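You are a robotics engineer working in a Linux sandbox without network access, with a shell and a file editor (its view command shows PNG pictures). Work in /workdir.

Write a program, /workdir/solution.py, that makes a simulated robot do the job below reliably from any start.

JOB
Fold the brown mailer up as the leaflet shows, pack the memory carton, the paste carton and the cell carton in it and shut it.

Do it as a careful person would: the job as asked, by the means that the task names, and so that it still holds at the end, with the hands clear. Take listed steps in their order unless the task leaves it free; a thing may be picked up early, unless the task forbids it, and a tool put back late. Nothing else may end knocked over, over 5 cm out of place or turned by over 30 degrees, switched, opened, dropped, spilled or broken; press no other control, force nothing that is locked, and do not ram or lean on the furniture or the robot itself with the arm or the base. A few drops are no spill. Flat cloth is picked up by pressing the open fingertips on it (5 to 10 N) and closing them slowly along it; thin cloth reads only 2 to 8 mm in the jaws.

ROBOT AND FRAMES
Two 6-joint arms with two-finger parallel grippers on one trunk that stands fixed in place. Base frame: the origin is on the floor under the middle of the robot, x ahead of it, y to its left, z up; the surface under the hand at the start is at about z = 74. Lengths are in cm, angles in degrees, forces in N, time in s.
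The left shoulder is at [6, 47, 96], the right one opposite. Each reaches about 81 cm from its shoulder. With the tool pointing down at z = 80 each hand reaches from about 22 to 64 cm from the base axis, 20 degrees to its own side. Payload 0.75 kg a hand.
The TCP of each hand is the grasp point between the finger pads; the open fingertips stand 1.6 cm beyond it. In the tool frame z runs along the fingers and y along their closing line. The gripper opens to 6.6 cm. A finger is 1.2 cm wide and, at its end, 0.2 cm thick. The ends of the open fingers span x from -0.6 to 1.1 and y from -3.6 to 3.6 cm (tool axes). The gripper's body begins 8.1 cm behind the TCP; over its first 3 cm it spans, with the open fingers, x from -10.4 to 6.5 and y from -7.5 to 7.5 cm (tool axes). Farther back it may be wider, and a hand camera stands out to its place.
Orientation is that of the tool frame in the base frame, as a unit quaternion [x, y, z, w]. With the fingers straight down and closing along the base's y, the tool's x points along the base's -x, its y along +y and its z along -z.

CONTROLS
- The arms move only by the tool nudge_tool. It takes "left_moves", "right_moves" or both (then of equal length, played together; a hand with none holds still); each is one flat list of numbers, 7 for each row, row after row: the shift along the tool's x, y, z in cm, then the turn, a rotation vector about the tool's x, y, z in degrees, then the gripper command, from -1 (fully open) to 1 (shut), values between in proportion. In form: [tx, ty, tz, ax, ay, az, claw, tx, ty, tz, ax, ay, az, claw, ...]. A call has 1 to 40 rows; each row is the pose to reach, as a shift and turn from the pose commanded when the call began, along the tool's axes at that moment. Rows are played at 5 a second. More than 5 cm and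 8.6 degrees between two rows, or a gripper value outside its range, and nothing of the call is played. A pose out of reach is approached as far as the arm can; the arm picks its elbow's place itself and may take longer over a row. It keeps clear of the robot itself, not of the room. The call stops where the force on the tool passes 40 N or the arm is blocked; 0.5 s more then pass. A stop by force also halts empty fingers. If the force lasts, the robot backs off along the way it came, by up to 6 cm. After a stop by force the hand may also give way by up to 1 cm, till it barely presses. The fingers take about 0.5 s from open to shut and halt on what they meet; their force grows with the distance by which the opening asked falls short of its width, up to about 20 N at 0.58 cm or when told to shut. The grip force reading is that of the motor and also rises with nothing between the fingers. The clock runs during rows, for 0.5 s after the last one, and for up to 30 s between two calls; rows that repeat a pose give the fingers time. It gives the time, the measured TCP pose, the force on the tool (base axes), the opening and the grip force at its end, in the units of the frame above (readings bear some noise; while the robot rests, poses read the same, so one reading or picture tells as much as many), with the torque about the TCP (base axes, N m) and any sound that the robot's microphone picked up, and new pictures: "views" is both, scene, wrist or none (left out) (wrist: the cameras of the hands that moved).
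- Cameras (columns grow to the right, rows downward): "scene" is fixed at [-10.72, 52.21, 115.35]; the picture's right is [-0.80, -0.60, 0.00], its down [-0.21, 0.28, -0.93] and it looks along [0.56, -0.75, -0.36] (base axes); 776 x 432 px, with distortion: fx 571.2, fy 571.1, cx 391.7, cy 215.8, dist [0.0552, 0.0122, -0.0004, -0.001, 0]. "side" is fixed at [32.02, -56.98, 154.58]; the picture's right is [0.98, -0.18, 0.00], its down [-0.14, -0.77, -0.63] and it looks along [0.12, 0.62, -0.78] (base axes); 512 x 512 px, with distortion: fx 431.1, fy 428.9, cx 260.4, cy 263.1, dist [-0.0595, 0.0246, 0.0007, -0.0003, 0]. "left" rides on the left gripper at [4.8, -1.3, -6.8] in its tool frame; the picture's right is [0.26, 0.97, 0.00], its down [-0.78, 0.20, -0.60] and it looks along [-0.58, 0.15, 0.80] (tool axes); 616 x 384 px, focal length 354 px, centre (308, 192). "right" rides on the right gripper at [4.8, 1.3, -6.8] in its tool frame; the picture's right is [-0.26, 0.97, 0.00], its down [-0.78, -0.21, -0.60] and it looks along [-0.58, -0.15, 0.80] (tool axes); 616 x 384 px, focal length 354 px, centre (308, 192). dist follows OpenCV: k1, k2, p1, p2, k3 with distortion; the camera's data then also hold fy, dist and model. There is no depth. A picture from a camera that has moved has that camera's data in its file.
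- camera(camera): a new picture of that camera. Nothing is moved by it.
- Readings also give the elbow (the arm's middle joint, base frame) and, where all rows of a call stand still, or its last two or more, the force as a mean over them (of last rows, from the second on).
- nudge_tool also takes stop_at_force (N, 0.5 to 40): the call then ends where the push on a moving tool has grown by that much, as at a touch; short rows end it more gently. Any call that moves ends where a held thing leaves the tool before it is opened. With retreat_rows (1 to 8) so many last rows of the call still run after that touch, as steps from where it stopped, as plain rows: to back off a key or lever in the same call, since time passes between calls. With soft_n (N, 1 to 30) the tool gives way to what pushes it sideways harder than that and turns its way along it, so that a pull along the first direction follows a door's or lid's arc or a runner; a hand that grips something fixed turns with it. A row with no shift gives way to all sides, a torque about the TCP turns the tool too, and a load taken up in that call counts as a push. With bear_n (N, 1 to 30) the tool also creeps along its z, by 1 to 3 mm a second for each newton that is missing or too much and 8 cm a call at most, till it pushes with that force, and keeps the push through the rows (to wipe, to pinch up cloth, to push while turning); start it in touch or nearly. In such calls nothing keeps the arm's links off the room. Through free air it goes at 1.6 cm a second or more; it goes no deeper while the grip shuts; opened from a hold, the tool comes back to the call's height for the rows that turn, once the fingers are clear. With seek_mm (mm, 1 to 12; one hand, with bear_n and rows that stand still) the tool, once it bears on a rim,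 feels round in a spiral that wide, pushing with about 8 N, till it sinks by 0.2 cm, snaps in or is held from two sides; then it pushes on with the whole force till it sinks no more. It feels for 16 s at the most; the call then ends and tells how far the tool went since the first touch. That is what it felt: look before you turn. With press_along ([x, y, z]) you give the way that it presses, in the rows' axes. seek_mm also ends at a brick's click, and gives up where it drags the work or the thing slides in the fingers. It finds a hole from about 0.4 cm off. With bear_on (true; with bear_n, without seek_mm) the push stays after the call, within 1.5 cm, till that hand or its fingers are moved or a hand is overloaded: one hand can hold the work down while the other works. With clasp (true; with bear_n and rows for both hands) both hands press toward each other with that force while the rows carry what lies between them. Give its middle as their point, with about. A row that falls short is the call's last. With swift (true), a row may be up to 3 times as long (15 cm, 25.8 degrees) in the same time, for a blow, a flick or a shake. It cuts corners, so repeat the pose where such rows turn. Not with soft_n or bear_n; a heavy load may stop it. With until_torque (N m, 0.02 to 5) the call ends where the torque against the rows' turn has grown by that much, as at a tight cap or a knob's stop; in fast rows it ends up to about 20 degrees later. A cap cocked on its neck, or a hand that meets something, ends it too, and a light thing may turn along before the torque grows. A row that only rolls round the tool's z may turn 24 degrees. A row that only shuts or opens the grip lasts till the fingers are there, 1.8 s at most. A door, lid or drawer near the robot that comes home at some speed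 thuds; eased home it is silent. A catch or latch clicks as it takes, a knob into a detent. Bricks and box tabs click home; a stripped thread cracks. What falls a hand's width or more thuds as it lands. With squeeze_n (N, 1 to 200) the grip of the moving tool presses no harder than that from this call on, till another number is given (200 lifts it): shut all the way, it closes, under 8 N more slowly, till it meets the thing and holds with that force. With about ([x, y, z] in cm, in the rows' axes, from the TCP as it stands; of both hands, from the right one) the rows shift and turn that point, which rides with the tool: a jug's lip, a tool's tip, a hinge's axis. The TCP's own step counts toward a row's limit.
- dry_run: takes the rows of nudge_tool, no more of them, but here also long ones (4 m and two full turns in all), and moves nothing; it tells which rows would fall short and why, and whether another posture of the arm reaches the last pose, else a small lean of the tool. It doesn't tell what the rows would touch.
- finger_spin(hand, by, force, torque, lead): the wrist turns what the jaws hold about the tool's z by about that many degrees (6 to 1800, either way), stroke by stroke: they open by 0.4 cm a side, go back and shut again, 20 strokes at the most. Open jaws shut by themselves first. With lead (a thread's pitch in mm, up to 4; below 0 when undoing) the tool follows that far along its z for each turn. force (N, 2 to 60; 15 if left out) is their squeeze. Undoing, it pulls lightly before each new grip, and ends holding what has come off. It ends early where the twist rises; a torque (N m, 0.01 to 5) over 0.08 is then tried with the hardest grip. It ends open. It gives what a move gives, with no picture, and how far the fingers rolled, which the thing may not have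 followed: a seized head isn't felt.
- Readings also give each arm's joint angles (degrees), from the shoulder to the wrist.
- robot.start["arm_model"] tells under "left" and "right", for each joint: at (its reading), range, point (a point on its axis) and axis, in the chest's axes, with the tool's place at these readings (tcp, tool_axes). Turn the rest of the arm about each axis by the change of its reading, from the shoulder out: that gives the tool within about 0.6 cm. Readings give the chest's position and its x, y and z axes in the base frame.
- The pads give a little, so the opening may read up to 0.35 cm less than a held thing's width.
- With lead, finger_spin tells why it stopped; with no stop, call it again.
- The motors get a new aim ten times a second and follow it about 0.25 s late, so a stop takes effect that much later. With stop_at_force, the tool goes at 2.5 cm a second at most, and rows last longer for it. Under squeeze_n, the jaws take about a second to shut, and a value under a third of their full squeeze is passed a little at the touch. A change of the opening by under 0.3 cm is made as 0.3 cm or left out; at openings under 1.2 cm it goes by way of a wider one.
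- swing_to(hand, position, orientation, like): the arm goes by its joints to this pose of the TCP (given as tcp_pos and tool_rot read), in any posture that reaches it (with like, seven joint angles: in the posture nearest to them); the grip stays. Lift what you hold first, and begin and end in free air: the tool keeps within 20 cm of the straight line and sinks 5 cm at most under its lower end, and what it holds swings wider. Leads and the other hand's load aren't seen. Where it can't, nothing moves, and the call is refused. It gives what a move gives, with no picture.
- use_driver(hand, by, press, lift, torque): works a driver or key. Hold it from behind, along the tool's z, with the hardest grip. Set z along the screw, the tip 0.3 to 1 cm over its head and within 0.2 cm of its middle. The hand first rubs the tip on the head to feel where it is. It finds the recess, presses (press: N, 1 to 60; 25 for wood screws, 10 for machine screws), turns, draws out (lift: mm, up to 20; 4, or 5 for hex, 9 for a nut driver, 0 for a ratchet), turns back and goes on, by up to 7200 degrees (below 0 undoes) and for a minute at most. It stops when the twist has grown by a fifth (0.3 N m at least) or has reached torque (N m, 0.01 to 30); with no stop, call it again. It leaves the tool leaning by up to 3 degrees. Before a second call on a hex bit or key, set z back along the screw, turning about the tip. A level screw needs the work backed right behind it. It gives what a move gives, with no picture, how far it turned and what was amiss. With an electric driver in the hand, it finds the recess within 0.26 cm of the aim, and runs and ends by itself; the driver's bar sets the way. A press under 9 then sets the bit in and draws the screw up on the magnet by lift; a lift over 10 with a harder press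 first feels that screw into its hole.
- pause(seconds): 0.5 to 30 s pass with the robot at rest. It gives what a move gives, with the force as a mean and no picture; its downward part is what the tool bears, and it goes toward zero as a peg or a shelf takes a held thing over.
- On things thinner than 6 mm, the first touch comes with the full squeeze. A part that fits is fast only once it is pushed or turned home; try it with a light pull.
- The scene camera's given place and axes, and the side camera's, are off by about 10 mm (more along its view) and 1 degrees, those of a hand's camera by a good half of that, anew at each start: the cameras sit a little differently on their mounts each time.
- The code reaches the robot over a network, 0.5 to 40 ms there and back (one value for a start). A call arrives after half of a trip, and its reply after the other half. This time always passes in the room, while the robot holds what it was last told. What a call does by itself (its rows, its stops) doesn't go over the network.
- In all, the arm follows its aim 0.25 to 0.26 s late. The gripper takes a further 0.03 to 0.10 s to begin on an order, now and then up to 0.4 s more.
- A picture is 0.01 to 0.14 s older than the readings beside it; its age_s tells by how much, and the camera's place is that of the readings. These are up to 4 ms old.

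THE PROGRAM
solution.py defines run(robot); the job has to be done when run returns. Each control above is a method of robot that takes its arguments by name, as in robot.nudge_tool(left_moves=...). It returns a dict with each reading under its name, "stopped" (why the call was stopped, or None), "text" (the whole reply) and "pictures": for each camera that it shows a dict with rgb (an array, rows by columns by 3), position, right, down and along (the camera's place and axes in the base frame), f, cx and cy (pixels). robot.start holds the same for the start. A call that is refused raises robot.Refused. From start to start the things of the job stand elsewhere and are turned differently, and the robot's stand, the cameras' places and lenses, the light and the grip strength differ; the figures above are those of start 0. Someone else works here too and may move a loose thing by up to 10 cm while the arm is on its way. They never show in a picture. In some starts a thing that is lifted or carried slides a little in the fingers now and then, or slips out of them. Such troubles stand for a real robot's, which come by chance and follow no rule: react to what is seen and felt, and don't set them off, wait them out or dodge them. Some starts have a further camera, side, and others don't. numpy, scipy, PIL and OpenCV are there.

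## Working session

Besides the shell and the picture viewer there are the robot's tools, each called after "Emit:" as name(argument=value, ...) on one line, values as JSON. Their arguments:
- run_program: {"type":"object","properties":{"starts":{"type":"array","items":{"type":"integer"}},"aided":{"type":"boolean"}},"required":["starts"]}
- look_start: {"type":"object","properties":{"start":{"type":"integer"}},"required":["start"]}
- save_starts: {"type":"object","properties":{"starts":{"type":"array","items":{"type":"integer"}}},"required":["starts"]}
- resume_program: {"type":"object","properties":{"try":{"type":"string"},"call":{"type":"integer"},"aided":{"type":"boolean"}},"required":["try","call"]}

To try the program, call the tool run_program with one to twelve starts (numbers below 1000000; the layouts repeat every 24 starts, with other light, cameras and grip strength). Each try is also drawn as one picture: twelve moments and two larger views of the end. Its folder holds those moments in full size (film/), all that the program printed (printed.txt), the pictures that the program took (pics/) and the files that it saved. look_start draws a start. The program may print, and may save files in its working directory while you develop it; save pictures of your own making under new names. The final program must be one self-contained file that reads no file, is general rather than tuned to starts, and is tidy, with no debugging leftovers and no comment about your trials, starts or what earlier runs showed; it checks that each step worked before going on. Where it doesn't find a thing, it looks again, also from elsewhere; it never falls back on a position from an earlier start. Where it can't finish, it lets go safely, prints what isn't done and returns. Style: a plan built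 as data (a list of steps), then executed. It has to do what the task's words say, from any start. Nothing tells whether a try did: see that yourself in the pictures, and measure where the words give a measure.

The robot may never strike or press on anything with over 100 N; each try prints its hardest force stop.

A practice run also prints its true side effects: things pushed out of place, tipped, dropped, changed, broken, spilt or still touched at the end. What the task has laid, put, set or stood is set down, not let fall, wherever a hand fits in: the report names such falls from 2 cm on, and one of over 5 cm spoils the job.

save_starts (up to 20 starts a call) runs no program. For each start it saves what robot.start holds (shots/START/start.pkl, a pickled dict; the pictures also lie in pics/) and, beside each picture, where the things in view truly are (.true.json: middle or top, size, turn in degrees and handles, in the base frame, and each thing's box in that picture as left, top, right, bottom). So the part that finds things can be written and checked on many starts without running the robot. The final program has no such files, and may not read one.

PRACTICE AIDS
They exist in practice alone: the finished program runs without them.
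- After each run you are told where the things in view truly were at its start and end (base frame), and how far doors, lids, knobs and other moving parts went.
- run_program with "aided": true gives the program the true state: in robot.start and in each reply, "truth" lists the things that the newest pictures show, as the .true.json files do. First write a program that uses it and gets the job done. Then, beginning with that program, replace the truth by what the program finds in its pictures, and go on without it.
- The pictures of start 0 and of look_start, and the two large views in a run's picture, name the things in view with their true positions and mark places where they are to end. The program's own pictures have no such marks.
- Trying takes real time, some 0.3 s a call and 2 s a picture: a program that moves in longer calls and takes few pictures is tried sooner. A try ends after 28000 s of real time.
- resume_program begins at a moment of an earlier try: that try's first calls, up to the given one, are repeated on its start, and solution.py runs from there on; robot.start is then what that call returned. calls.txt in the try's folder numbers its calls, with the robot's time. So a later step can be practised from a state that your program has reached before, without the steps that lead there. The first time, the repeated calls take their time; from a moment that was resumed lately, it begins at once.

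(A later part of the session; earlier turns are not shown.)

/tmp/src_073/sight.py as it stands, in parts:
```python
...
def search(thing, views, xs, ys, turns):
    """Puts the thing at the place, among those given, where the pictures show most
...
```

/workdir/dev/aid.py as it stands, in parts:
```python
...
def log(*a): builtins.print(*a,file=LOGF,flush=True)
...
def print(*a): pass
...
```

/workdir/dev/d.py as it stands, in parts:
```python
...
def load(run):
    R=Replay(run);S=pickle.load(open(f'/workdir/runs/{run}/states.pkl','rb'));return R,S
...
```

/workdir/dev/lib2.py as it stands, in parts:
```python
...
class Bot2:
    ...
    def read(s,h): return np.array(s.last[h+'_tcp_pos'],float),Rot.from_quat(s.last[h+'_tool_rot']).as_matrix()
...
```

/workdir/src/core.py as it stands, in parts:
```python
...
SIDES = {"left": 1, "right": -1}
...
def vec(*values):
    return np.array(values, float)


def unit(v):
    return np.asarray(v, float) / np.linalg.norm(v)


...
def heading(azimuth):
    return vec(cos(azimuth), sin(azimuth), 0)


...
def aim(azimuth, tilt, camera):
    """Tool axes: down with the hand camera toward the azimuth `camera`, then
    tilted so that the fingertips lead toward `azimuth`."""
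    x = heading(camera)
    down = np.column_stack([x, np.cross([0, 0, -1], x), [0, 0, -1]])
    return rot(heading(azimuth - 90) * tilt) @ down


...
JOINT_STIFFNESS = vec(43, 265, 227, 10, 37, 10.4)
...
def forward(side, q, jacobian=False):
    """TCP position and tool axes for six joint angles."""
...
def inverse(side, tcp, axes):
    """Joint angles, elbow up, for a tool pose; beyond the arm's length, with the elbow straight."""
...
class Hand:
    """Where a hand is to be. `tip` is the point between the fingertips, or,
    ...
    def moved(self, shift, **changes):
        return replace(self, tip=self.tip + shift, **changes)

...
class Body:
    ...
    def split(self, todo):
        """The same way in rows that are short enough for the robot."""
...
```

```bash
cd /workdir; OMP_NUM_THREADS=1 python3 dev/d.py 076_start210 84 157 lr | cut -c1-220; sed -n 95,193p src/layout.py
```

```text
#85 M34.1,-35.2,-70 |l0 w6.6 [-43.5,20.7,16.8] [-40.8,15.3,19.3] F[-3,-1,1] |r10 w0.0 [3.9,-0.1,6.2] F[1,2,4] 
#88 M34.1,-35.2,-70 |l0 w6.6 [-43.5,20.7,16.8] [-40.8,15.3,19.3] F[-3,-1,1] |r2 w0.0 [4.0,-0.0,2.0] F[0,1,5] 
#89 M34.1,-35.2,-70 |l0 w6.6 [-43.5,20.7,16.8] [-40.8,15.3,19.3] F[-3,-1,2] |r6 w0.0 [4.1,-0.3,0.4] F[-1,0,21] 
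#90 M34.6,-33.2,-71 |l0 w6.6 [-42.1,18.9,16.8] [-39.3,13.5,19.3] F[-2,-1,-1] |r17 w0.0 [4.2,-0.2,0.6] F[-1,-1,4] stopped in row 5 (right hand): the force on the tool passed 
#91 M34.6,-33.2,-71 |l0 w6.6 [-42.1,18.8,16.8] [-39.3,13.5,19.3] F[-1,-1,0] |r0 w0.0 [4.3,-0.2,0.6] F[-1,-1,3] 
#92 M34.6,-33.2,-71 |l1 w6.6 [-42.2,18.8,16.7] [-39.3,13.4,19.2] F[-10,-7,-1] |r0 w0.0 [4.3,-0.2,0.6] F[-1,-1,3] 
#93 M34.5,-33.3,-71 |l0 w6.6 [-42.3,18.9,16.7] [-39.4,13.5,19.2] F[-8,-6,0] |r8 w0.0 [7.6,-2.4,11.3] F[-1,1,-7] 
#94 M34.5,-33.3,-71 |l0 w6.6 [-42.3,18.9,16.7] [-39.4,13.5,19.2] F[-8,-5,0] |r0 w0.0 [7.5,-2.2,11.5] F[1,3,-6] 
#95 M34.5,-33.3,-71 |l0 w6.6 [-42.2,19.0,16.7] [-39.3,13.6,19.2] F[-7,-4,0] |r8 w6.6 [-3.7,1.3,19.4] [1.9,3.8,16.9] F[-1,-3,-4] 
#100 M34.5,-33.3,-71 |l0 w6.6 [-42.2,19.0,16.8] [-39.3,13.6,19.2] F[-6,-3,0] |r10 w0.0 [4.0,-0.1,6.4] F[-1,0,2] 
#103 M34.5,-33.3,-71 |l0 w6.6 [-42.2,19.0,16.8] [-39.3,13.6,19.2] F[-4,-3,0] |r2 w0.0 [4.0,-0.2,1.8] F[-2,-4,3] 
#104 M34.5,-33.3,-71 |l0 w6.6 [-42.2,19.0,16.8] [-39.3,13.6,19.2] F[-3,-2,0] |r6 w0.0 [4.3,-0.1,0.4] F[1,2,20] 
#105 M34.7,-32.3,-72 |l0 w6.6 [-41.6,17.8,16.7] [-38.6,12.4,19.2] F[-2,-3,-1] |r17 w0.0 [4.6,-0.0,0.6] F[-1,-1,3] stopped in row 4 (right hand): the force on the tool passed 
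#106 M34.7,-32.3,-72 |l0 w6.6 [-41.6,17.8,16.8] [-38.6,12.4,19.2] F[-3,-3,-2] |r0 w0.0 [4.6,-0.0,0.6] F[-1,0,2] 
#107 M34.7,-32.3,-72 |l1 w6.6 [-41.6,17.7,16.8] [-38.6,12.4,19.2] F[4,3,0] |r0 w0.0 [4.6,-0.0,0.6] F[0,0,1] 
#108 M34.6,-32.4,-71 |l0 w6.6 [-41.3,18.6,16.7] [-38.5,13.2,19.2] F[4,3,1] |r8 w0.0 [7.7,-2.2,11.2] F[-1,1,-7] 
#109 M34.6,-32.4,-71 |l0 w6.6 [-41.4,18.6,16.7] [-38.5,13.2,19.2] F[3,2,1] |r0 w0.0 [7.8,-2.1,11.4] F[0,0,-7] 
#110 M34.6,-32.4,-71 |l0 w6.6 [-41.4,18.6,16.7] [-38.5,13.2,19.2] F[2,0,-1] |r6 w6.5 [-2.9,1.1,19.2] [2.7,3.6,16.8] F[-1,1,-6] 
#115 M34.6,-32.4,-71 |l0 w6.6 [-41.3,18.6,16.8] [-38.5,13.2,19.2] F[1,0,-1] |r10 w0.0 [3.9,-0.0,6.3] F[-1,1,3] 
#118 M34.6,-32.4,-71 |l0 w6.6 [-41.3,18.6,16.8] [-38.5,13.2,19.2] F[1,0,-1] |r2 w0.0 [4.0,-0.0,2.0] F[0,-3,4] 
#119 M34.6,-32.4,-71 |l0 w6.6 [-41.3,18.6,16.8] [-38.5,13.2,19.2] F[2,0,0] |r6 w0.0 [4.2,-0.1,0.4] F[0,-1,22] 
#120 M35.0,-30.8,-72 |l0 w6.6 [-40.3,17.0,16.8] [-37.3,11.6,19.2] F[2,2,2] |r17 w0.0 [4.2,-0.1,0.6] F[-1,-3,4] stopped in row 5 (right hand): the force on the tool passed 
#121 M35.0,-30.8,-72 |l0 w6.6 [-40.3,17.0,16.8] [-37.3,11.6,19.2] F[2,2,1] |r0 w0.0 [4.3,-0.2,0.5] F[-1,-1,2] 
#122 M35.0,-30.8,-72 |l1 w6.6 [-40.2,16.9,16.8] [-37.3,11.6,19.3] F[4,3,0] |r0 w0.0 [4.3,-0.2,0.5] F[-1,0,2] 
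#123 M35.0,-30.9,-72 |l0 w6.6 [-40.4,17.0,16.8] [-37.4,11.6,19.3] F[4,2,0] |r8 w0.0 [7.4,-2.2,11.3] F[0,0,-7] 
#124 M35.0,-30.9,-72 |l0 w6.6 [-40.4,17.0,16.8] [-37.4,11.6,19.3] F[4,2,0] |r0 w0.0 [7.4,-2.1,11.4] F[0,-1,-6] 
#125 M35.0,-30.9,-72 |l0 w6.6 [-40.4,17.0,16.8] [-37.4,11.6,19.3] F[4,1,0] |r6 w6.6 [-1.7,0.1,19.2] [3.9,2.7,16.8] F[0,2,-6] 
#130 M35.0,-30.9,-72 |l0 w6.6 [-40.4,17.0,16.8] [-37.4,11.6,19.3] F[2,1,0] |r7 w0.0 [3.8,0.1,6.5] F[0,1,4] 
#133 M35.0,-30.9,-72 |l0 w6.6 [-40.4,17.0,16.8] [-37.4,11.6,19.3] F[2,1,0] |r2 w0.0 [3.9,-0.0,2.0] F[-1,-2,4] 
#134 M35.0,-30.9,-72 |l0 w6.6 [-40.4,17.0,16.8] [-37.4,11.6,19.3] F[-2,-2,0] |r6 w0.0 [4.1,-0.1,0.4] F[-1,2,22] 
#135 M35.6,-27.6,-73 |l0 w6.6 [-37.7,14.7,16.8] [-34.6,9.4,19.3] F[3,2,2] |r17 w0.0 [4.2,-0.0,0.6] F[-1,2,0] stopped in row 6 (right hand): the force on the tool passed 
#136 M35.6,-27.6,-73 |l0 w6.6 [-37.7,14.7,16.8] [-34.6,9.4,19.3] F[2,1,2] |r0 w0.0 [4.2,-0.0,0.6] F[-1,0,2] 
#137 M35.6,-27.6,-73 |l1 w6.6 [-37.7,14.8,16.8] [-34.6,9.4,19.3] F[-1,-1,2] |r0 w0.0 [4.2,-0.0,0.6] F[-1,0,2] 
#138 M35.5,-27.7,-73 |l0 w6.6 [-37.7,14.9,16.8] [-34.7,9.6,19.2] F[-1,0,2] |r8 w0.0 [7.5,-2.0,11.2] F[0,2,-6] 
#139 M35.5,-27.7,-73 |l0 w6.6 [-37.7,14.9,16.8] [-34.7,9.6,19.2] F[-1,0,2] |r0 w0.0 [7.5,-1.8,11.6] F[2,5,-3] 
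#140 M35.5,-27.7,-73 |l0 w6.6 [-37.7,14.9,16.8] [-34.7,9.6,19.2] F[0,-1,1] |r6 w6.5 [1.3,-1.2,19.2] [6.8,1.4,16.8] F[0,1,-6] 
#145 M35.5,-27.7,-73 |l11 w0.0 [-8.6,4.2,6.2] F[-16,-5,4] |r11 w0.0 [9.8,-3.8,6.4] F[0,1,4] 
#149 M35.5,-27.7,-73 |l2 w0.0 [-8.6,4.2,1.8] F[-16,-4,5] |r2 w0.0 [9.8,-3.9,1.9] F[-1,-3,4] 
#150 M35.5,-27.7,-73 |l6 w0.0 [-8.6,4.3,0.5] F[-3,-2,14] |r6 w0.0 [10.0,-4.1,0.4] F[-3,-7,24] 
#151 M39.3,-13.2,-64 |l22 w0.0 [-10.2,4.1,0.5] F[8,0,6] |r22 w0.0 [9.9,-3.8,0.4] F[8,-10,16] 
#152 M39.3,-13.2,-64 |l5 w0.0 [-9.8,2.4,6.5] F[10,1,-7] |r5 w0.0 [9.3,-3.8,6.2] F[0,4,-6] 
#153 M39.3,-13.2,-64 |l10 w6.6 [-23.6,10.9,16.7] [-21.4,5.2,19.2] F[11,6,-3] |r10 w6.6 [12.2,-11.3,19.2] [18.1,-9.5,16.7] F[0,2,-7] 
    index = np.rint((points[..., :2] - CELLS[0, 0, :2]) / GRAIN).astype(int).clip(0, np.array(area.shape) - 1)
    return area[index[..., 0], index[..., 1]]


def laid_out(points, places):
    """Points of a thing's own frame, for each of many places (x, y, turn) of the thing."""
    c, s = cos(places[..., 2:3]), sin(places[..., 2:3])
    return np.stack([places[..., :1] + c * points[:, 0] - s * points[:, 1],
                     places[..., 1:2] + s * points[:, 0] + c * points[:, 1]], -1)


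def outline(thing):
    return thing.at(0, 0, 0).gather("corners")


def hindrance(bench, *things):
    """How deep each cell lies in something that the blank must not run into.
    Over the table's near edge and over its left one it may hang."""
    cells = CELLS[bench.table]
    beside = (CELLS[..., 0] < cells[:, 0].min() + 4) | (CELLS[..., 1] > cells[:, 1].max() - 4)
    free = (bench.tables | beside | grown(footprint(bench.blanks[0]), 1.5)) & (CELLS[..., 0] > 13)
    for thing in things:
        free &= ~footprint(thing)
    return cv2.distanceTransform(grown(~free, 1.2).astype(np.uint8), cv2.DIST_L2, 5) * GRAIN


def flat_place(bench):
    """Where to start folding: as near to the best place as there is room for the blank and the hands."""
    depth, sides = hindrance(bench), HANDS_ROOM[0] * CUBE
    places = WORK + np.array(list(product(np.arange(-5.5, 0.1, 0.5), range(-4, 1), [0])))
    cost = 0.05 * np.linalg.norm(places - WORK, axis=1) + 0.3 * look_up(depth, laid_out(sides, places)).max(1)
    cost += look_up(depth, laid_out(outline(bench.mailer), places)).max(1)
    cost += (CELLS[bench.table][:, 0].min() + 9.5 - places[:, 0]).clip(0)
    return places[np.argmin(cost)]


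def steering_poses(side, start, end, both, lean):
    """Fingertips that rest on the blank and go with it from one place to another.
    They keep off the slits beside the wings, in which they would stick."""
    out = rot_z(-(start[2] + end[2]) / 2)[:, 1] * SIDES[side]
    spot = vec(1.5, 0, 0) + out * (11 - 5 * max(out[0], 0) * abs(out[1])) if both else vec(4, 0, 0)
    tips = laid_out(spot[None], np.linspace(start, end, 6))[:, 0]
    return [Hand(vec(*tip, TABLE + 0.35), aim(-75 * SIDES[side], lean, 180)) for tip in tips]


def next_stage(bench, start, goal, depth):
    """A short move of the blank toward its goal that runs into nothing and that
    the hands can make. Turning it takes both hands; shifting it, one."""
    way = vec(*goal[:2] - start[:2], wrap(goal[2] - start[2]))
    shifts = [way[:2] * 15 / max(15, np.linalg.norm(way[:2])), *product(np.arange(-12, 13, 2), repeat=2)]
    moves = np.array([(*shift, way[2].clip(-limit, limit)) for shift in shifts for limit in (0, 15, 30, 50)])
    passed = start + moves * np.linspace(0.2, 1, 5)[:, None, None]
    cost = np.hypot(*(way - moves)[:, :2].T) + 0.4 * np.abs(way - moves)[:, 2]
    corners = outline(bench.mailer)
    cost += 8 * (look_up(depth, laid_out(corners, passed)).max(2)
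                 - look_up(depth, laid_out(corners, goal)).max() - 0.5).clip(0).mean(0)
    for move in moves[np.argsort(cost, kind="stable")]:
        for sides in (SIDES, ["right"], ["left"])[:1 if move[2] else 3]:
            poses = {side: partial(steering_poses, side, start, start + move, len(sides) > 1) for side in sides}
            try:
                return start + move, {side: poses[side](*bench.body.choose(side, poses[side], (33, 45)))
                                      for side in sides}
            except Unreachable:
                continue
    raise Failed("the blank is out of reach")


def work_area(bench):
    """The cells that the blank passes over on its way and that the hands need for folding it."""
    route, depth = [bench.mailer.place[:3]], hindrance(bench)
    while len(route) < 9 and not near(route[-1], bench.flat_place):
        route.append(next_stage(bench, route[-1], bench.flat_place, depth)[0])
    places = [place for a, b in zip(route, route[1:] + [bench.flat_place])
              for place in np.linspace(a, b - (0, 0, b[2] - a[2] - wrap(b[2] - a[2])), 8)]
    blank = grown(np.any([footprint(bench.mailer.at(*place)) for place in places], 0), 1.5)
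    return blank | covered(*(np.vstack([place + CUBE * size for place in (bench.flat_place, WORK)])
                             for size in HANDS_ROOM))


def free_places(carton, area, turns):
    """Places at which the carton lies wholly within the area."""
    places = np.array([(*cell[:2], turn) for cell in CELLS[::3, ::3][area[::3, ::3]] for turn in turns]).reshape(-1, 3)
    return places[look_up(area, laid_out(carton.at(0, 0, 0).gather("rim")[::4], places)).all(1)]


def clearance(hands, points, load=0.0):
    """How far the hand, with a flat load of this length in its jaws, stays from the points."""
    least = np.inf
    for hand in hands:
        fingers = [vec(x, hand.width / 2 + y, 1) * ((-1, -1, z), (1, 1, z + length))
                   for x, y, z, length in FINGER_TIERS]
        boxes = np.array(fingers + [box[[0, -1]] for box in GRIPPER_BOXES])
        local, off = (points - hand.tcp) @ hand.axes, points - hand.tip
        gaps = np.linalg.norm(local - local.clip(boxes.min(1)[:, None], boxes.max(1)[:, None]), axis=2).min(0)
        if load:
            beside, above = np.hypot(*off[:, :2].T) - load / 2 - 0.5, np.abs(off[:, 2] - 0.55) - 0.9
            gaps = np.minimum(gaps, np.maximum(beside, above))
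        least = min(least, gaps.min(initial=np.inf))
    return least
```

```bash
cd /workdir; grep -H "stopped in row.*force" runs/07[2456]_*/log.txt | grep -v FAILED | cut -c1-120; cat > /tmp/s1.py <<'E'
exec(open('/workdir/dev/d.py').read().split("if __name__")[0])
import glob
for run in sorted(glob.glob('/workdir/runs/07[2456]_*')):
    run=run.split('/')[-1]
    try: R,S=load(run)
    except Exception: continue
    L=open(f'/workdir/runs/{run}/log.txt').read();end=int(re.search(r'^#(\d+) measure up',L,re.M)[1])
    for m in re.finditer(r'^#(\d+) bring the mailer',L,re.M):
        n=int(m[1])
        if n>end: continue
        es=[e for e in R.log if n<e[0]<n+13 and e[1]=='nudge_tool']
        if len(es)<4: continue
        t,mv=es[2],es[3];hs=[h for h in SIDES if h+'_moves' in mv[2]]
        o=''
        for h in hs:
            a,b=vec(*t[3][h+'_tcp_pos']),vec(*mv[3][h+'_tcp_pos'])
            o+=f" {h[0]} {a[:2].round().astype(int).tolist()} d{(b-a)[:2].round().astype(int).tolist()} F{t[3][h+'_wrist_force'][2]:.0f}>{mv[3][h+'_wrist_force'][2]:.0f}"
        if len(hs)==1 or mv[3]['stopped'] or max(mv[3][h+'_wrist_force'][2] for h in hs)>24: print(run[-3:],n,o,(mv[3]['stopped'] or '')[:30])
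E
OMP_NUM_THREADS=1 python3 /tmp/s1.py
```

```text
runs/072_start144/log.txt:  #174 stopped in row 2 (right hand): the force on the tool passed its limit at 40 N (the read
runs/074_start171/log.txt:  #185 stopped in row 8 (right hand): the force on the tool passed its limit at 40 N (the read
runs/074_start172/log.txt:  #175 stopped in row 8 (right hand): the force on the tool passed its limit at 49 N (the read
runs/075_start193/log.txt:  #211 stopped in row 1 (right hand): the force on the tool passed its limit at 40 N (the read
runs/075_start195/log.txt:  #165 stopped in row 4 (right hand): the force on the tool passed its limit at 40 N (the read
runs/075_start209/log.txt:  #377 stopped in row 2 (left hand): the force on the tool passed its limit at 40 N (the readi
runs/076_start210/log.txt:  #90 stopped in row 5 (right hand): the force on the tool passed its limit at 40 N (the readi
runs/076_start210/log.txt:  #105 stopped in row 4 (right hand): the force on the tool passed its limit at 40 N (the read
runs/076_start210/log.txt:  #120 stopped in row 5 (right hand): the force on the tool passed its limit at 40 N (the read
runs/076_start210/log.txt:  #135 stopped in row 6 (right hand): the force on the tool passed its limit at 40 N (the read
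154 101  r [47, -29] d[-6, 15] F17>13 
155 111  r [47, -31] d[-4, 15] F15>14 
157 75  r [39, -33] d[4, 15] F16>13 
166 89  r [52, -26] d[-14, 13] F14>1 
167 73  r [37, -31] d[1, 15] F16>12 
171 178  l [44, 0] d[-5, 1] F12>4 r [34, -22] d[5, -1] F20>-1 stopped in row 8 (right hand):
186 86  r [36, -37] d[1, 15] F21>16 
187 74  r [49, -29] d[-13, 13] F16>2 
189 85  r [41, -31] d[-1, 16] F19>12 
195 158  l [46, 1] d[-2, 0] F18>5 r [36, -20] d[1, -1] F12>0 stopped in row 4 (right hand):
202 102  r [47, -29] d[-5, 15] F17>15 
201 74  r [49, -28] d[-4, 15] F16>13 
203 136  r [47, -30] d[-4, 15] F17>12 
205 73  r [39, -33] d[4, 15] F13>12 
207 87  r [43, -32] d[0, 16] F16>9 
210 74  r [36, -41] d[1, 9] F-6>-1 
210 84  r [35, -39] d[1, 2] F21>4 stopped in row 5 (right hand):
210 99  r [35, -37] d[0, 1] F20>3 stopped in row 4 (right hand):
210 114  r [35, -36] d[0, 2] F22>4 stopped in row 5 (right hand):
210 129  r [36, -35] d[1, 3] F22>0 stopped in row 6 (right hand):
211 74  r [49, -29] d[-13, 13] F16>2 
```

```bash
cd /workdir; cat > /tmp/s2.py <<'E'
exec(open('/workdir/dev/d.py').read().split("if __name__")[0])
import glob
def ceff(side,tip,axes,t,mu=0.5):
    h=Hand(tip,axes);h=h.moved(0*tip);q=inverse(side,h.tcp,axes);a,p=forward(side,q,True);J=np.cross(a,tip-p).T/100
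    C=J@np.diag(1/JOINT_STIFFNESS)@J.T*100
    return C[2,2],C[2]@(vec(0,0,1)-mu*t)
rows=[]
for run in sorted(glob.glob('/workdir/runs/07[2456]_*')):
    run=run.split('/')[-1]
    try: R,S=load(run)
    except Exception: continue
    L=open(f'/workdir/runs/{run}/log.txt').read();end=int(re.search(r'^#(\d+) measure up',L,re.M)[1])
    for m in re.finditer(r'^#(\d+) bring the mailer',L,re.M):
        n=int(m[1])
        if n>end: continue
        es=[e for e in R.log if n<e[0]<n+13 and e[1]=='nudge_tool']
        if len(es)<4: continue
        t,mv=es[2],es[3];hs=[h for h in SIDES if h+'_moves' in mv[2]]
        for h in hs:
            a,b=vec(*t[3][h+'_tcp_pos']),vec(*mv[3][h+'_tcp_pos']);ax=Rotation.from_quat(t[3][h+'_tool_rot']).as_matrix()
            if a[2]>78: continue
            k=np.array(mv[2][h+'_moves']).reshape(-1,7);d=ax@(k[min(6,len(k)-1),:3]-k[1,:3]);d[2]=0
            if np.linalg.norm(d)<.3: continue
            d=unit(d);tip=a+ax@vec(.31,0,1.6)
            c=ceff(h,tip,ax,d)
            rows.append((c[1],f"{run[-3:]} {n} {len(hs)}{h[0]} {tip[:2].round().astype(int).tolist()} dir{np.degrees(np.arctan2(d[1],d[0])):.0f} lean{np.degrees(np.arccos(-ax[2,2])):.0f} czz{c[0]:.3f} ceff{c[1]:.3f} F{t[3][h+'_wrist_force'][2]:.0f}>{mv[3][h+'_wrist_force'][2]:.0f} {'STOP' if mv[3]['stopped'] else ''}"))
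rows.sort();print(len(rows));print('\n'.join(r[1] for r in rows[:30]));print('...');print('\n'.join(r[1] for r in rows[30:] if 'STOP' in r[1]));print(np.percentile([r[0] for r in rows],[25,50,75]))
for tip in((35,-39,74.4),(35,-21,74.4),(47,-30,74.4)):
  for az,lean in((75,33),(75,45),(75,55),(45,33),(45,45),(15,33),(15,45)):
    print(tip,az,lean,[round(ceff('right',vec(*tip),aim(az,lean,180),heading(d))[1],3) for d in(0,45,90,135,180,270)])
E
OMP_NUM_THREADS=1 python3 /tmp/s2.py | sed 's/np.float64//g'
```

```text
150
210 144 2r [34, -38] dir72 lean32 czz0.070 ceff0.034 F24>16 
186 98 2r [33, -27] dir40 lean32 czz0.082 ceff0.037 F18>16 
192 104 2r [34, -27] dir34 lean32 czz0.084 ceff0.038 F14>16 
210 84 1r [35, -38] dir81 lean32 czz0.072 ceff0.040 F21>4 STOP
206 87 2r [36, -31] dir56 lean33 czz0.086 ceff0.040 F19>14 
170 87 2r [37, -34] dir65 lean33 czz0.083 ceff0.041 F18>14 
210 114 1r [35, -35] dir82 lean32 czz0.076 ceff0.042 F22>4 STOP
210 99 1r [35, -36] dir82 lean32 czz0.075 ceff0.042 F20>3 STOP
210 129 1r [36, -34] dir82 lean32 czz0.079 ceff0.044 F22>0 STOP
186 86 1r [36, -36] dir84 lean32 czz0.078 ceff0.045 F21>16 
195 132 2r [36, -25] dir46 lean32 czz0.095 ceff0.046 F13>10 
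171 165 2r [36, -25] dir46 lean32 czz0.095 ceff0.046 F22>15 
198 57 2r [37, -25] dir53 lean32 czz0.097 ceff0.048 F16>15 
174 57 2r [38, -25] dir55 lean32 czz0.097 ceff0.048 F13>10 
157 75 1r [39, -32] dir74 lean32 czz0.090 ceff0.050 F16>13 
167 73 1r [37, -30] dir87 lean31 czz0.083 ceff0.050 F16>12 
205 73 1r [39, -32] dir74 lean32 czz0.090 ceff0.050 F13>12 
157 87 2r [39, -27] dir58 lean32 czz0.100 ceff0.051 F17>12 
205 85 2r [40, -28] dir60 lean32 czz0.100 ceff0.052 F17>13 
196 116 2r [40, -34] dir81 lean31 czz0.092 ceff0.056 F16>13 
210 157 2r [36, -22] dir22 lean32 czz0.099 ceff0.057 F20>14 
172 89 2r [40, -34] dir82 lean31 czz0.093 ceff0.057 F18>15 
187 86 2r [36, -25] dir7 lean31 czz0.092 ceff0.057 F17>11 
192 117 2r [39, -23] dir18 lean32 czz0.105 ceff0.062 F17>14 
210 170 2r [36, -21] dir16 lean32 czz0.103 ceff0.063 F20>16 
193 128 2r [41, -21] dir42 lean32 czz0.116 ceff0.064 F18>14 
155 123 2r [38, -21] dir18 lean32 czz0.107 ceff0.065 F14>15 
211 112 2r [35, -22] dir2 lean31 czz0.095 ceff0.065 F16>12 
203 148 2r [39, -21] dir17 lean32 czz0.108 ceff0.066 F13>11 
201 86 2r [42, -23] dir63 lean32 czz0.117 ceff0.066 F17>14 
...
171 178 2r [34, -21] dir-8 lean32 czz0.097 ceff0.075 F20>-1 STOP
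195 158 2r [36, -19] dir-5 lean32 czz0.107 ceff0.081 F12>0 STOP
171 178 2l [44, -1] dir-178 lean33 czz0.227 ceff0.268 F12>4 STOP
195 158 2l [46, 0] dir177 lean45 czz0.232 ceff0.274 F18>5 STOP
[0.07 0.1  0.28]
(35, -39, 74.4) 75 33 [(0.041), (0.032), (0.047), (0.078), (0.106), (0.1)]
(35, -39, 74.4) 75 45 [(0.059), (0.051), (0.069), (0.101), (0.13), (0.121)]
(35, -39, 74.4) 75 55 [(0.08), (0.072), (0.087), (0.115), (0.14), (0.133)]
(35, -39, 74.4) 45 33 [(0.031), (0.029), (0.054), (0.091), (0.119), (0.096)]
(35, -39, 74.4) 45 45 [(0.052), (0.05), (0.073), (0.108), (0.134), (0.113)]
(35, -39, 74.4) 15 33 [(0.025), (0.031), (0.065), (0.107), (0.134), (0.094)]
(35, -39, 74.4) 15 45 [(0.048), (0.053), (0.086), (0.127), (0.152), (0.114)]
(35, -21, 74.4) 75 33 [(0.072), (0.051), (0.06), (0.093), (0.131), (0.143)]
(35, -21, 74.4) 75 45 [(0.087), (0.069), (0.086), (0.129), (0.172), (0.173)]
(35, -21, 74.4) 75 55 [(0.102), (0.088), (0.107), (0.147), (0.185), (0.18)]
(35, -21, 74.4) 45 33 [(0.066), (0.047), (0.067), (0.113), (0.16), (0.159)]
(35, -21, 74.4) 45 45 [(0.086), (0.069), (0.091), (0.139), (0.185), (0.179)]
(35, -21, 74.4) 15 33 [(0.055), (0.051), (0.076), (0.115), (0.146), (0.125)]
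(35, -21, 74.4) 15 45 [(0.081), (0.068), (0.091), (0.136), (0.177), (0.168)]
(47, -30, 74.4) 75 33 [(0.086), (0.073), (0.096), (0.142), (0.184), (0.174)]
(47, -30, 74.4) 75 45 [(0.105), (0.095), (0.127), (0.182), (0.227), (0.205)]
(47, -30, 74.4) 75 55 [(0.118), (0.116), (0.156), (0.215), (0.257), (0.219)]
(47, -30, 74.4) 45 33 [(0.074), (0.066), (0.088), (0.126), (0.158), (0.145)]
(47, -30, 74.4) 45 45 [(0.095), (0.091), (0.125), (0.177), (0.216), (0.186)]
(47, -30, 74.4) 15 33 [(0.065), (0.076), (0.117), (0.164), (0.189), (0.136)]
(47, -30, 74.4) 15 45 [(0.092), (0.094), (0.134), (0.189), (0.227), (0.185)]
```

```bash
cd /workdir; export OMP_NUM_THREADS=1; grep -B3 -A1 "#211 stopped" runs/075_start193/log.txt | cut -c1-150; python3 dev/d.py 075_start193 205 212 r | cut -c1-200;  grep -B3 -A1 "#377 stopped" runs/075_start209/log.txt | cut -c1-150; python3 dev/d.py 075_start209 366 378 l | cut -c1-200; python3 dev/d.py 075_start195 162 166 lr | cut -c1-200;python3 dev/d.py 074_start171 182 186 lr | cut -c1-200; sed -n 1,25p runs/076_start203/log.txt | cut -c1-150
```

```text
  #203 t335 cpu2.4 M[41.1,-8.8,1.0] e[0.2,-0.1,-0.1] RBE=15 
#203 bend up the front ear
  #206 t341 cpu0.7 M[41.1,-8.8,1.0] e[0.2,-0.1,0.0] 
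  #211 stopped in row 1 (right hand): the force on the tool passed its limit at 40 N (the readings are from after the
  #211 FAILED stopped in row 1 (right hand): the force on the tool passed its limit at 40 N (the readings are from after the stop); the commanded pose
#207 M41.1,-8.8,1 RBE=15 |r2 w6.6 [-8.1,-7.2,2.0] [-8.1,-13.8,1.7] F[1,1,3] 
#208 M41.1,-8.8,1 |r7 w6.6 [-8.3,-7.5,0.3] [-8.2,-14.1,0.1] F[-3,-2,16] 
#209 M41.1,-8.8,1 |r7 w5.5 [-8.3,-7.5,0.3] [-8.2,-13.1,0.1] F[-8,-7,17] 
#210 M41.2,-8.8,0 RFE=42 |r8 w4.7 [-8.0,-8.1,0.4] [-7.9,-11.8,3.3] F[-6,-15,23] 
#211 M41.2,-8.6,0 RFE=16 |r5 w5.7 [-7.9,-8.2,0.5] [-7.8,-12.7,4.0] F[1,3,-2] stopped in row 1 (right hand): the force on the tool passed 
#212 M41.3,-8.6,0 |r8 w5.7 [-7.9,-3.9,10.7] [-7.9,-8.4,14.2] F[0,0,-6] 
#363 let go of the mailer
#365 pack the cartons
  #368 memory 0.97 [58.9,16.3,186.1,0.0,0.0,0.0] e[-0.1,-0.3,0.0,0.1] tilt0
  #377 stopped in row 2 (left hand): the force on the tool passed its limit at 40 N (the readings are from after the 
  #377 FAILED stopped in row 2 (left hand): the force on the tool passed its limit at 40 N (the readings are from after the stop); the commanded pose 
#366 M41.1,-9.7,1 FW=89 LFE=90 LOW=90 LIW=97 RFE=89 BW=89 LWT=82 ROW=90 LBE=89 RWT=83 RBE=89 RIW=96 |l0 w6.6 [-1.6,23.1,17.0] [-5.9,18.7,19.5] F[6,-4,-1] |r3 w6.6 [-7.4,-27.4,24.7] [-3.3,-32.4,23.4] F
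#367 M41.1,-9.7,1 |l21 w6.6 [20.3,22.8,7.2] [19.7,29.3,7.2] F[-16,10,0] 
#369 M41.1,-9.7,1 |l3 w6.6 [18.4,22.5,2.4] [17.8,29.1,2.4] F[5,-3,1] 
#370 M41.1,-9.7,1 |l5 w6.6 [18.4,22.5,0.2] [17.9,29.1,0.2] F[-14,8,6] 
#371 M41.1,-9.7,1 |l5 w4.0 [18.4,23.8,0.2] [18.1,27.8,0.2] F[-9,5,5] 
#372 M41.1,-9.7,1 |l4 w4.0 [18.5,23.7,3.6] [18.1,27.7,3.6] F[2,-1,-7] 
#373 M41.1,-9.7,1 |l6 w4.0 [4.9,23.0,3.6] [4.5,26.9,3.6] F[9,-9,-6] 
#374 M41.1,-9.7,1 |l3 w4.0 [-1.1,14.0,3.3] [-1.4,18.0,3.3] F[-6,8,2] 
#375 M41.1,-9.7,1 |l2 w4.0 [-1.3,14.1,0.8] [-1.6,18.1,0.9] F[-5,6,4] 
#376 M41.1,-9.7,1 |l4 w4.1 [-1.3,14.0,0.2] [-1.7,18.1,0.2] F[-3,5,10] 
#377 M41.1,-9.7,1 |l2 w5.0 [-1.2,13.7,0.2] [-1.7,18.7,0.2] F[0,-1,3] stopped in row 2 (left hand): the force on the tool passed i
#378 M41.1,-9.7,1 |l8 w5.0 [-3.0,13.5,11.9] [-3.4,18.5,12.0] F[0,-1,-5] 
#163 M39.8,-9.9,-70 |l2 w0.0 [-6.5,7.8,1.7] F[-8,-4,6] |r2 w0.0 [7.3,-6.1,1.8] F[1,-5,4] 
#164 M39.8,-9.9,-70 |l6 w0.0 [-6.5,7.7,0.3] F[-1,0,18] |r6 w0.0 [7.5,-6.2,0.3] F[-2,1,12] 
#165 M39.5,-10.2,-60 |l15 w0.0 [-6.2,7.9,0.7] F[-8,-3,5] |r15 w0.0 [7.4,-6.1,0.5] F[0,0,0] stopped in row 4 (right hand): the force on the tool passed 
#166 M39.5,-10.2,-60 |l8 w0.0 [-10.9,9.5,10.4] F[9,2,-6] |r0 w0.0 [7.4,-6.2,0.5] F[-1,1,0] 
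#183 M39.6,-10.3,-108 |l2 w0.0 [-9.3,1.1,1.7] F[-5,-10,5] |r2 w0.0 [12.0,-1.3,1.6] F[5,-3,4] 
#184 M39.6,-10.3,-108 |l6 w0.0 [-9.5,1.0,0.3] F[3,5,12] |r6 w0.0 [12.1,-1.4,0.3] F[4,-2,20] 
#185 M40.2,-10.4,-90 |l12 w0.0 [-9.4,-1.8,0.8] F[-7,-7,4] |r12 w0.0 [12.1,-1.1,0.5] F[-2,4,-1] stopped in row 8 (right hand): the force on the tool passed 
#186 M40.2,-10.4,-90 |l8 w0.0 [-12.8,-2.1,12.4] F[9,8,-4] |r0 w0.0 [12.1,-1.2,0.5] F[-2,4,-1] 
#0 find the things
  #25 FAILED the blank isn't in sight
#27 find the things
  #50 memory 0.87 [25.2,-6.2,120.8,0.0,0.0,0.0] e[-0.5,-0.3,0.0,1.8] tilt0
  #50 memory/side 0.38 [25.3,-6.1,102.6,0.0,0.0,0.0] e[-0.4,-0.2,1.3,-16.4] tilt0
  #50 paste 0.99 [35.9,2.6,262.5,0.0,0.0,0.0] e[-0.6,-0.4,0.0,0.5] tilt0
  #50 paste/side 0.69 [36.1,2.6,261.2,0.0,0.0,0.0] e[-0.4,-0.4,0.4,-0.8] tilt0
  #50 cell 0.99 [48.3,-0.8,79.3,0.0,0.0,0.0] e[-0.6,-0.4,0.0,0.3] tilt0
  #50 cell/side 0.45 [47.4,-0.6,80.0,0.0,0.0,0.0] e[-1.5,-0.2,1.0,1.0] tilt0
#50 move the cartons out of the way
  #53 memory 0.97 [25.2,-6.1,119.5,0.0,0.0,0.0] e[-0.5,-0.2,0.0,0.5] tilt0
  #64 memory 0.96 [28.7,-43.6,180.5,0.0,0.0,0.0] e[-0.5,-0.2,0.0,0.5] tilt0
#66 move the cartons out of the way
  #69 paste 0.96 [36.0,2.9,262.1,0.0,0.0,0.0] e[-0.5,-0.1,0.0,0.1] tilt0
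  #72 FAILED the paste carton isn't between the fingers
  #79 t161 cpu0.5 M[45.0,-25.1,-63.0] e[-0.5,-0.2,-0.2] 
#79 move the cartons out of the way
  #82 paste 0.02 [36.0,2.9,262.1,0.0,0.0,0.0] e[-7.9,0.9,0.0,2.1] tilt0
  #85 paste 0.66 [43.4,2.0,79.7,0.0,0.0,0.0] e[-0.5,0.0,0.0,-0.3] tilt0
  #85 paste/side 0.62 [43.3,1.2,84.0,0.0,0.0,0.0] e[-0.6,-0.8,0.4,4.0] tilt0
  #85 FAILED the paste carton has been moved
  #92 t186 cpu0.6 M[45.0,-25.1,-63.0] e[-0.5,-0.1,-0.2] 
#92 move the cartons out of the way
  #95 paste 0.96 [43.3,1.6,80.4,0.0,0.0,0.0] e[-0.6,-0.4,0.0,0.4] tilt0
  #102 paste 0.80 [40.4,1.8,82.0,0.0,0.0,0.0] e[-0.5,-0.3,0.0,1.0] tilt0
```

```bash
cd /workdir; export OMP_NUM_THREADS=1; cat dev/v.py | head -40; cat src/sight.py
```

```text
# offline vision harness
import pickle,json,glob,sys,time,os
for f in('core','model','sight','bench','layout','fold','pack','plan'):
    if os.path.exists(f'/workdir/src/{f}.py'): exec(compile(open(f'/workdir/src/{f}.py').read(),f,'exec'))
np.set_printoptions(precision=2,suppress=True,linewidth=200)
class Rb:
    def __init__(s,d): s.start=d
def shot(s):
    d=pickle.load(open(f'/workdir/shots/{s}/start.pkl','rb'));T={}
    for f in glob.glob(f'/workdir/shots/{s}/pics/*.true.json'):
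        for t in json.load(open(f))['things']: T[t['name']]=t
    return d,T
class Replay:
    "gives back the recorded replies in order"
    class Refused(Exception): pass
    def __init__(s,run): s.log=pickle.load(open(glob.glob(f'/workdir/runs/{run}/rec.pkl')[0],'rb'));s.i=0;s.start=s.get(0)
    def get(s,i):
        n,name,k,e,s.T=s.log[i];return dict(e,pictures={c:dict(p,rgb=cv2.imdecode(p['rgb'],1)) for c,p in e['pictures'].items()})
    def __getattr__(s,name):
        if name.startswith('__'): raise AttributeError(name)
        def call(**k):
            s.i+=1;assert s.log[s.i][1]==name,(s.i,name,s.log[s.i][1]);return s.get(s.i)
        return call
def true_place(T,n='brown mailer'): t=T[n];return vec(*t['centre'][:2],t['yaw']+90*(n=='brown mailer'))
def overlay(*S,scale=1):
    v=S[0].view;im=v.picture['rgb'][:,:,::-1].copy();k=np.isnan(S[0].light);im[k]=im[k]*.7+(40,0,40)
    im=cv2.resize(im,None,fx=scale,fy=scale,interpolation=cv2.INTER_CUBIC if scale>1 else cv2.INTER_AREA)
    for s in S:
        vt=s.votes()
        for p,k,o,st in zip(s.pixels,vt,s.outer,s.strength):
            if np.abs(p).max()<3000: cv2.circle(im,tuple(((p+.5)*scale).astype(int)),1 if scale<=1 else 2,(255,0,0) if np.isnan(st) else ((0,255,0) if o else (0,255,255)) if k>0 else (0,0,255),-1)
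    return im
def tile(ims,n,out='/tmp/m.png'):
    H=max(i.shape[0] for i in ims);W=max(i.shape[1] for i in ims);ims=[cv2.copyMakeBorder(i,0,H-i.shape[0],0,W-i.shape[1],0) for i in ims]
    while len(ims)%n: ims.append(np.zeros_like(ims[0]))
    cv2.imwrite(out,np.vstack([np.hstack(ims[i:i+n]) for i in range(0,len(ims),n)]))


# ---------------------------------------------------------------- seeing

# How much a pixel is like a thing, from log(red / green) and log(green / blue):
# the least of some linear measures, about 0 on the table and 1 on the thing.
TINTS = {"mailer": ((2.2, 2.2, -0.3), (3.3, -3.3, 2.2)),
         "memory": ((-2.6, 0, -0.1), (0, 3.3, 0.2)),
         "paste": ((0, -2.6, 0), (-3.3, 0, 0.2)),
         "cell": ((-2.6, 2.6, -0.7), (4, 0, 0.8))}

# In the tool's axes: a finger's edges (y from its pad) and the gripper's boxes.
FINGER_EDGES = np.array([((0.8, 0.26, 1.6), (1.59, 1.74, -2.09)),
                         ((-0.17, 0, 1.6), (-1.49, 0.36, -2.09)),
                         ((-0.17, 0, 1.6), (0.8, 0, 1.6))])
FINGER_HULL = np.array([*product((-0.3, 0.9), (-0.1, 0.4), (1.7,)), *product((-2.9, 2.5), (0, 3.2), (-5.5, -8))])
GRIPPER_BOXES = [np.array(list(product(*box))) for box in (
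    ((-3.5, 3.5), (-8, 8), (-8, -11)), ((-4, 4), (-4, 4), (-8, -22)),
    ((3, 7), (-4, 4), (-6.5, -10.5)), ((-12, -3), (-3.5, 3.5), (-10, -15)))]
CUBE = np.array(list(product((-1, 1), repeat=3)))


class View:
    """One picture. `mount` turns (degrees) and shifts the camera in its own axes,
    from where the robot believes it to where it is."""

    def __init__(self, name, picture, body, mount):
        self.picture, self.mount, self.arm = picture, mount, body.arms.get(name)
        self.given = camera_pose(picture)
        self.focal = vec(picture["f"], picture.get("fy", picture["f"]))
        self.centre = vec(picture["cx"], picture["cy"])
        self.bulge = picture.get("dist", (0, 0))[:2]
        if self.arm:
            tool = self.given[1] @ self.arm.lens[1].T
            self.read = self.arm.read = self.given[0] - tool @ self.arm.lens[0], tool
            self.width = self.arm.width
        self.pixels = cv2.GaussianBlur(picture["rgb"], (0, 0), 0.7)
        self.postures = [(arm, arm.read, arm.width) for arm in body.arms.values()]
        self.cover = self.robot_cover()

    def pose(self):
        eye, axes = self.given
        if self.arm:
            tcp, tool = self.arm.true_pose(self.read)
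            carry = tool @ self.read[1].T
            eye, axes = tcp + carry @ (eye - self.read[0]), carry @ axes
        return eye + axes @ self.mount[3:], axes @ rot(self.mount[:3])

    def project(self, points, pose=None):
        eye, axes = pose or self.pose()
        local = (points - eye) @ axes
        flat = local[..., :2] / np.maximum(local[..., 2:], 0.5)
        square = np.minimum((flat ** 2).sum(-1, keepdims=True), 1.5)
        return flat * (1 + square * (self.bulge[0] + square * self.bulge[1])) * self.focal + self.centre

    def robot_cover(self):
        """For each pixel, how near the robot itself may be there."""
        pose, hulls = self.pose(), []
        for arm, read, width in self.postures:
            tcp, axes = arm.true_pose(read)
            parts = [FINGER_HULL * (1, s, 1) + (0, s * width / 2, 0) for s in (1, -1)]
            parts = [tcp + part @ axes.T for part in parts + GRIPPER_BOXES * (arm is not self.arm)]
            if arm is not self.arm:
                joints = forward(arm.side, inverse(arm.side, *read), jacobian=True)[1]
                parts += [np.vstack([joints[k] + 4 * CUBE, joints[k + 1] + 4 * CUBE]) for k in (1, 2)]
            hulls += [(np.linalg.norm(part - pose[0], axis=1).min(), self.project(part, pose).clip(-2e4, 2e4))
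                      for part in parts if ((part - pose[0]) @ pose[1][:, 2]).max() > 1]
        cover = np.full(self.pixels.shape[:2], np.inf, np.float32)
        for distance, corners in sorted(hulls, key=lambda hull: -hull[0]):
            cv2.fillConvexPoly(cover, cv2.convexHull(corners.astype(np.int32)), float(distance))
        return cv2.erode(cover, np.ones((7, 7)))

    def colours(self):
        """Logarithms of the brightness, of red / green and of green / blue."""
        red, green, blue = np.log(self.pixels.astype(np.float32) + 10).transpose(2, 0, 1)
        return (red + green + blue) / 3, red - green, green - blue

    def layer(self, name, far=1000):
        """The likeness to a thing, or "light"; not a number where the robot is nearer than `far`."""
        light, a, b = self.colours()
        if name != "light":
            light = np.minimum(*(i * a + j * b + k for i, j, k in TINTS[name])).clip(-0.3, 1.5)
        return np.where(self.cover < far, np.nan, light)


def read_off(layer, pixels, order=1):
    return map_coordinates(layer, [pixels[..., 1], pixels[..., 0]], order=order, cval=np.nan)


def find_steps(layer, pixels, normals, reach, signed=True):
    """Looks along each normal, `reach` pixels either way, for the layer's best step
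    down. Gives its place along the normal, and its height (nan where unseen)."""
    stride = np.maximum(reach / 12, 0.5)
    line = pixels[:, None] + normals[:, None] * (np.arange(-15, 16) * stride[:, None])[..., None]
    values = read_off(layer, line)
    steps, places = values[:, :-6] - values[:, 6:], np.arange(-12, 13)
    unseen = np.isnan(steps[:, 10:15]).any(1)
    steps = np.nan_to_num(steps if signed else np.abs(steps))
    best = np.argmax(steps * np.exp(-(places * stride[:, None] / reach[:, None]) ** 2), 1)
    height = steps[np.arange(len(best)), best]
    weight = (steps - 0.6 * height[:, None]).clip(0) * (np.abs(places - places[best, None]) < 6)
    return (weight * places).sum(1) / (weight.sum(1) + 1e-9) * stride, np.where(unseen, np.nan, height)


class Sighting:
    """The edges of a thing in one view; `others` are things that may hide it."""
    doubt = 0.2

    def __init__(self, view, thing, others=()):
        self.view, self.thing, self.others = view, thing, others
        far = np.linalg.norm(thing.gather("corners") - view.pose()[0], axis=1).max() - 3
        self.tint, self.light = view.layer(thing.name, far), view.layer("light", far)
        self.depends = [thing.place, getattr(thing, "folds", None), view.mount]
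        self.depends += [view.arm.offset, view.arm.shift] if view.arm else []

    def points(self):
        return self.thing.gather("rim")[self.chosen] + self.margin

    def predict(self):
        """Picks the rim points that are in sight, and the way across the edge at each."""
        thing, eye = self.thing, self.view.pose()[0]
        frames = thing.frames()
        points = thing.gather("rim")
        names = np.repeat(np.arange(len(frames)), [len(thing.faces[name].rim) for name in frames])
        normal = np.array([axes[:, 2] for axes, _ in frames.values()])[names]
        outward = np.vstack([thing.faces[name].outward @ axes.T for name, (axes, _) in frames.items()])
        far = np.linalg.norm(points - eye, axis=1)
        across = np.cross(np.cross(normal, outward), points - eye)
        across *= (np.sign((across * outward).sum(1)) / (np.linalg.norm(across, axis=1) + 1e-9))[:, None]
        front = np.min([other.pierce(eye, points)[0] for other in (thing, *self.others)], 0)
        behind, its_normal = thing.pierce(eye, points + 0.45 * across)
        outer = np.isinf(behind)
        unlike = (np.abs((normal * its_normal).sum(1)) < 0.85) | ((behind - 1) * far > 2.5)
        chosen = ((front - 1) * far > -0.3) & (outer | unlike & isinstance(thing, Mailer))
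        away = ((points - eye) * outward).sum(1) > 0
        lift = np.sign((normal * across).sum(1)) * away * CARD / 2 * isinstance(thing, Mailer)
        self.chosen, self.margin = chosen, (normal * lift[:, None])[chosen]
        self.across, self.outer, self.face = across[chosen], outer[chosen], names[chosen]

    def steps(self, reach):
        place, height = find_steps(self.tint, self.pixels, self.normals, reach)
        inner, rise = find_steps(self.light, self.pixels, self.normals, reach, signed=False)
        return np.where(self.outer, place, inner), np.where(self.outer, height / 0.3, rise / 0.12)

    def match(self, reach):
        """Finds each edge within `reach` cm of where it is expected. Points that
        crowd together in the picture share their weight."""
        self.predict()
        points, pose = self.points(), self.view.pose()
        self.pixels = self.view.project(points, pose)
        slope = (self.view.project(points + 0.05 * self.across, pose) - self.pixels) / 0.05
        self.scale = np.linalg.norm(slope, axis=1).clip(0.1)
        self.normals = slope / self.scale[:, None]
        self.place, self.strength = self.steps(np.maximum(reach * self.scale, 2.5))
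        self.strength[(points - pose[0]) @ pose[1][:, 2] < 3] = np.nan
        self.found = self.strength > 1
        self.target = (self.pixels * self.normals).sum(1) + self.place
        self.weight = 1 / np.exp(-cdist(self.pixels, self.pixels, "sqeuclidean") / 16).sum(1)
        self.noise = np.hypot(1.2, self.doubt * self.scale) * np.where(self.outer, 1, 2)
        self.slack = np.maximum(0.6, reach * self.scale / self.noise / 3)[self.found]

    def misses(self):
        miss = (self.view.project(self.points()) * self.normals).sum(1) - self.target
        return (miss / self.noise)[self.found]

    def votes(self):
        """For each edge point in sight, from 1 where the picture has it to -1 where not."""
        self.match(2 * self.doubt)
        near = np.exp(-(self.place / np.hypot(2, 1.5 * self.doubt * self.scale)) ** 2)
        return np.nan_to_num(self.strength.clip(0, 2) * near - 1) * self.weight


class FingerSighting(Sighting):
    """A hand's own fingers in its camera: they tell how the camera sits."""
    doubt = 0.0

    def __init__(self, view):
        self.view, self.depends = view, [view.mount]
        self.light = -view.colours()[0]
        rim, way = [], []
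        for s, (a, b) in product((1, -1), FINGER_EDGES):
            along = np.linspace(0.1, 0.9, int(2 + 4 * np.linalg.norm(b - a)))[:, None]
            rim.append((a + (b - a) * along + (0, view.width / 2, 0)) * (1, s, 1))
            way.append(np.tile((b - a) * (1, s, 1), (len(along), 1)))
        self.rim, self.way = np.vstack(rim), np.vstack(way)
        self.middle = np.sign(self.rim * (0, 1, 0)) * (view.width / 2 + 0.3) + (0.25, 0, -0.5)
        self.outer = np.ones(len(self.rim), bool)

    def points(self):
        tcp, axes = self.view.arm.true_pose(self.view.read)
        return tcp + self.rim @ axes.T

    def predict(self):
        axes = self.view.arm.true_pose(self.view.read)[1]
        across = np.cross(self.way @ axes.T, self.points() - self.view.pose()[0])
        sign = np.sign((across * ((self.rim - self.middle) @ axes.T)).sum(1))
        self.across = across * (sign / np.linalg.norm(across, axis=1))[:, None]

    def steps(self, reach):
        place, height = find_steps(self.light, self.pixels, self.normals, reach)
        return place, height / 0.2


def unknown(values, spreads, keys=None, expected=None):
    """Names entries of an array or dict as open to fitting, within about `spreads`."""
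    keys = range(len(spreads)) if keys is None else keys
    return [(values, key, values[key] if expected is None else expected, spread)
            for key, spread in zip(keys, spreads)]


def adjust(sightings, unknowns, reaches):
    """Changes the unknowns, in place, till the edges lie where the pictures have
    them. Gives how uncertain each one remains."""
    firm = np.array([spread for *_, spread in unknowns], float) ** -2
    for reach in reaches:
        for sighting in sightings:
            sighting.match(reach)
        for _ in range(2):
            curvature = np.diag(firm)
            slope = firm * [values[key] - expected for values, key, expected, _ in unknowns]
            for sighting in sightings:
                misses = sighting.misses()
                rates = np.zeros((len(unknowns), len(misses)))
                for rate, (values, key, *_) in zip(rates, unknowns):
                    if len(misses) and any(values is used for used in sighting.depends):
                        values[key] += 0.01
                        rate[:] = (sighting.misses() - misses) / 0.01
                        values[key] -= 0.01
                weighted = rates * sighting.weight[sighting.found] * 0.36 / (sighting.slack ** 2 + misses ** 2)
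                curvature += weighted @ rates.T
                slope += weighted @ misses
            for (values, key, *_), change in zip(unknowns, np.linalg.solve(curvature, slope)):
                values[key] -= change
    return np.sqrt(np.diag(np.linalg.inv(curvature)))


def agreement(sightings):
    return sum(sighting.votes().sum() for sighting in sightings)


def share(sightings):
    """Which part of the outline that should be in sight is there in the pictures."""
    votes = np.concatenate([sighting.votes()[sighting.outer & np.isfinite(sighting.strength)]
                            for sighting in sightings])
    return (np.sum(votes > 0) + 2) / (len(votes) + 6)


def adjust_from(starts, sightings, unknowns, reaches):
    """Adjusts from each of several starts, given as changes of the first unknowns,
    and keeps what agrees best with the pictures."""
    def put(numbers):
        for (values, key, *_), number in zip(unknowns, numbers):
            values[key] = number

    first, results = vec(*(values[key] for values, key, *_ in unknowns)), []
    for start in starts:
        put(first + np.pad(start, (0, len(first) - len(start))))
        adjust(sightings, unknowns, reaches)
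        results.append((agreement(sightings), [values[key] for values, key, *_ in unknowns]))
    put(max(results)[1])


def search(thing, views, xs, ys, turns):
    """Puts the thing at the place, among those given, where the pictures show most
    of its colour on it and least around it. Gives that place's score."""
    grid = np.stack(np.meshgrid(xs, ys, thing.origin[2], indexing="ij"), -1)
    inside = (thing.gather("spread") - thing.origin) @ rot_z(thing.place[2])
    scores = np.zeros((len(turns), len(xs), len(ys)))
    for view in views:
        tint, pose = (view.layer(thing.name) / 0.8).clip(0, 1), view.pose()
        for score, turn in zip(scores, turns):
            on, off = (np.nan_to_num(read_off(tint, view.project(grid + points @ rot_z(turn).T, pose), 0) - even)
                       .sum(2) / max(len(points), 1) for points, even in ((inside, 0.5), (thing.halo, 0)))
            score += (on - off + cv2.dilate(on - off, np.ones((3, 3)))) / 2
    turn, i, j = np.unravel_index(scores.argmax(), scores.shape)
    thing.place[:] = xs[i], ys[j], turns[turn], 0, 0, 0
    return scores
```

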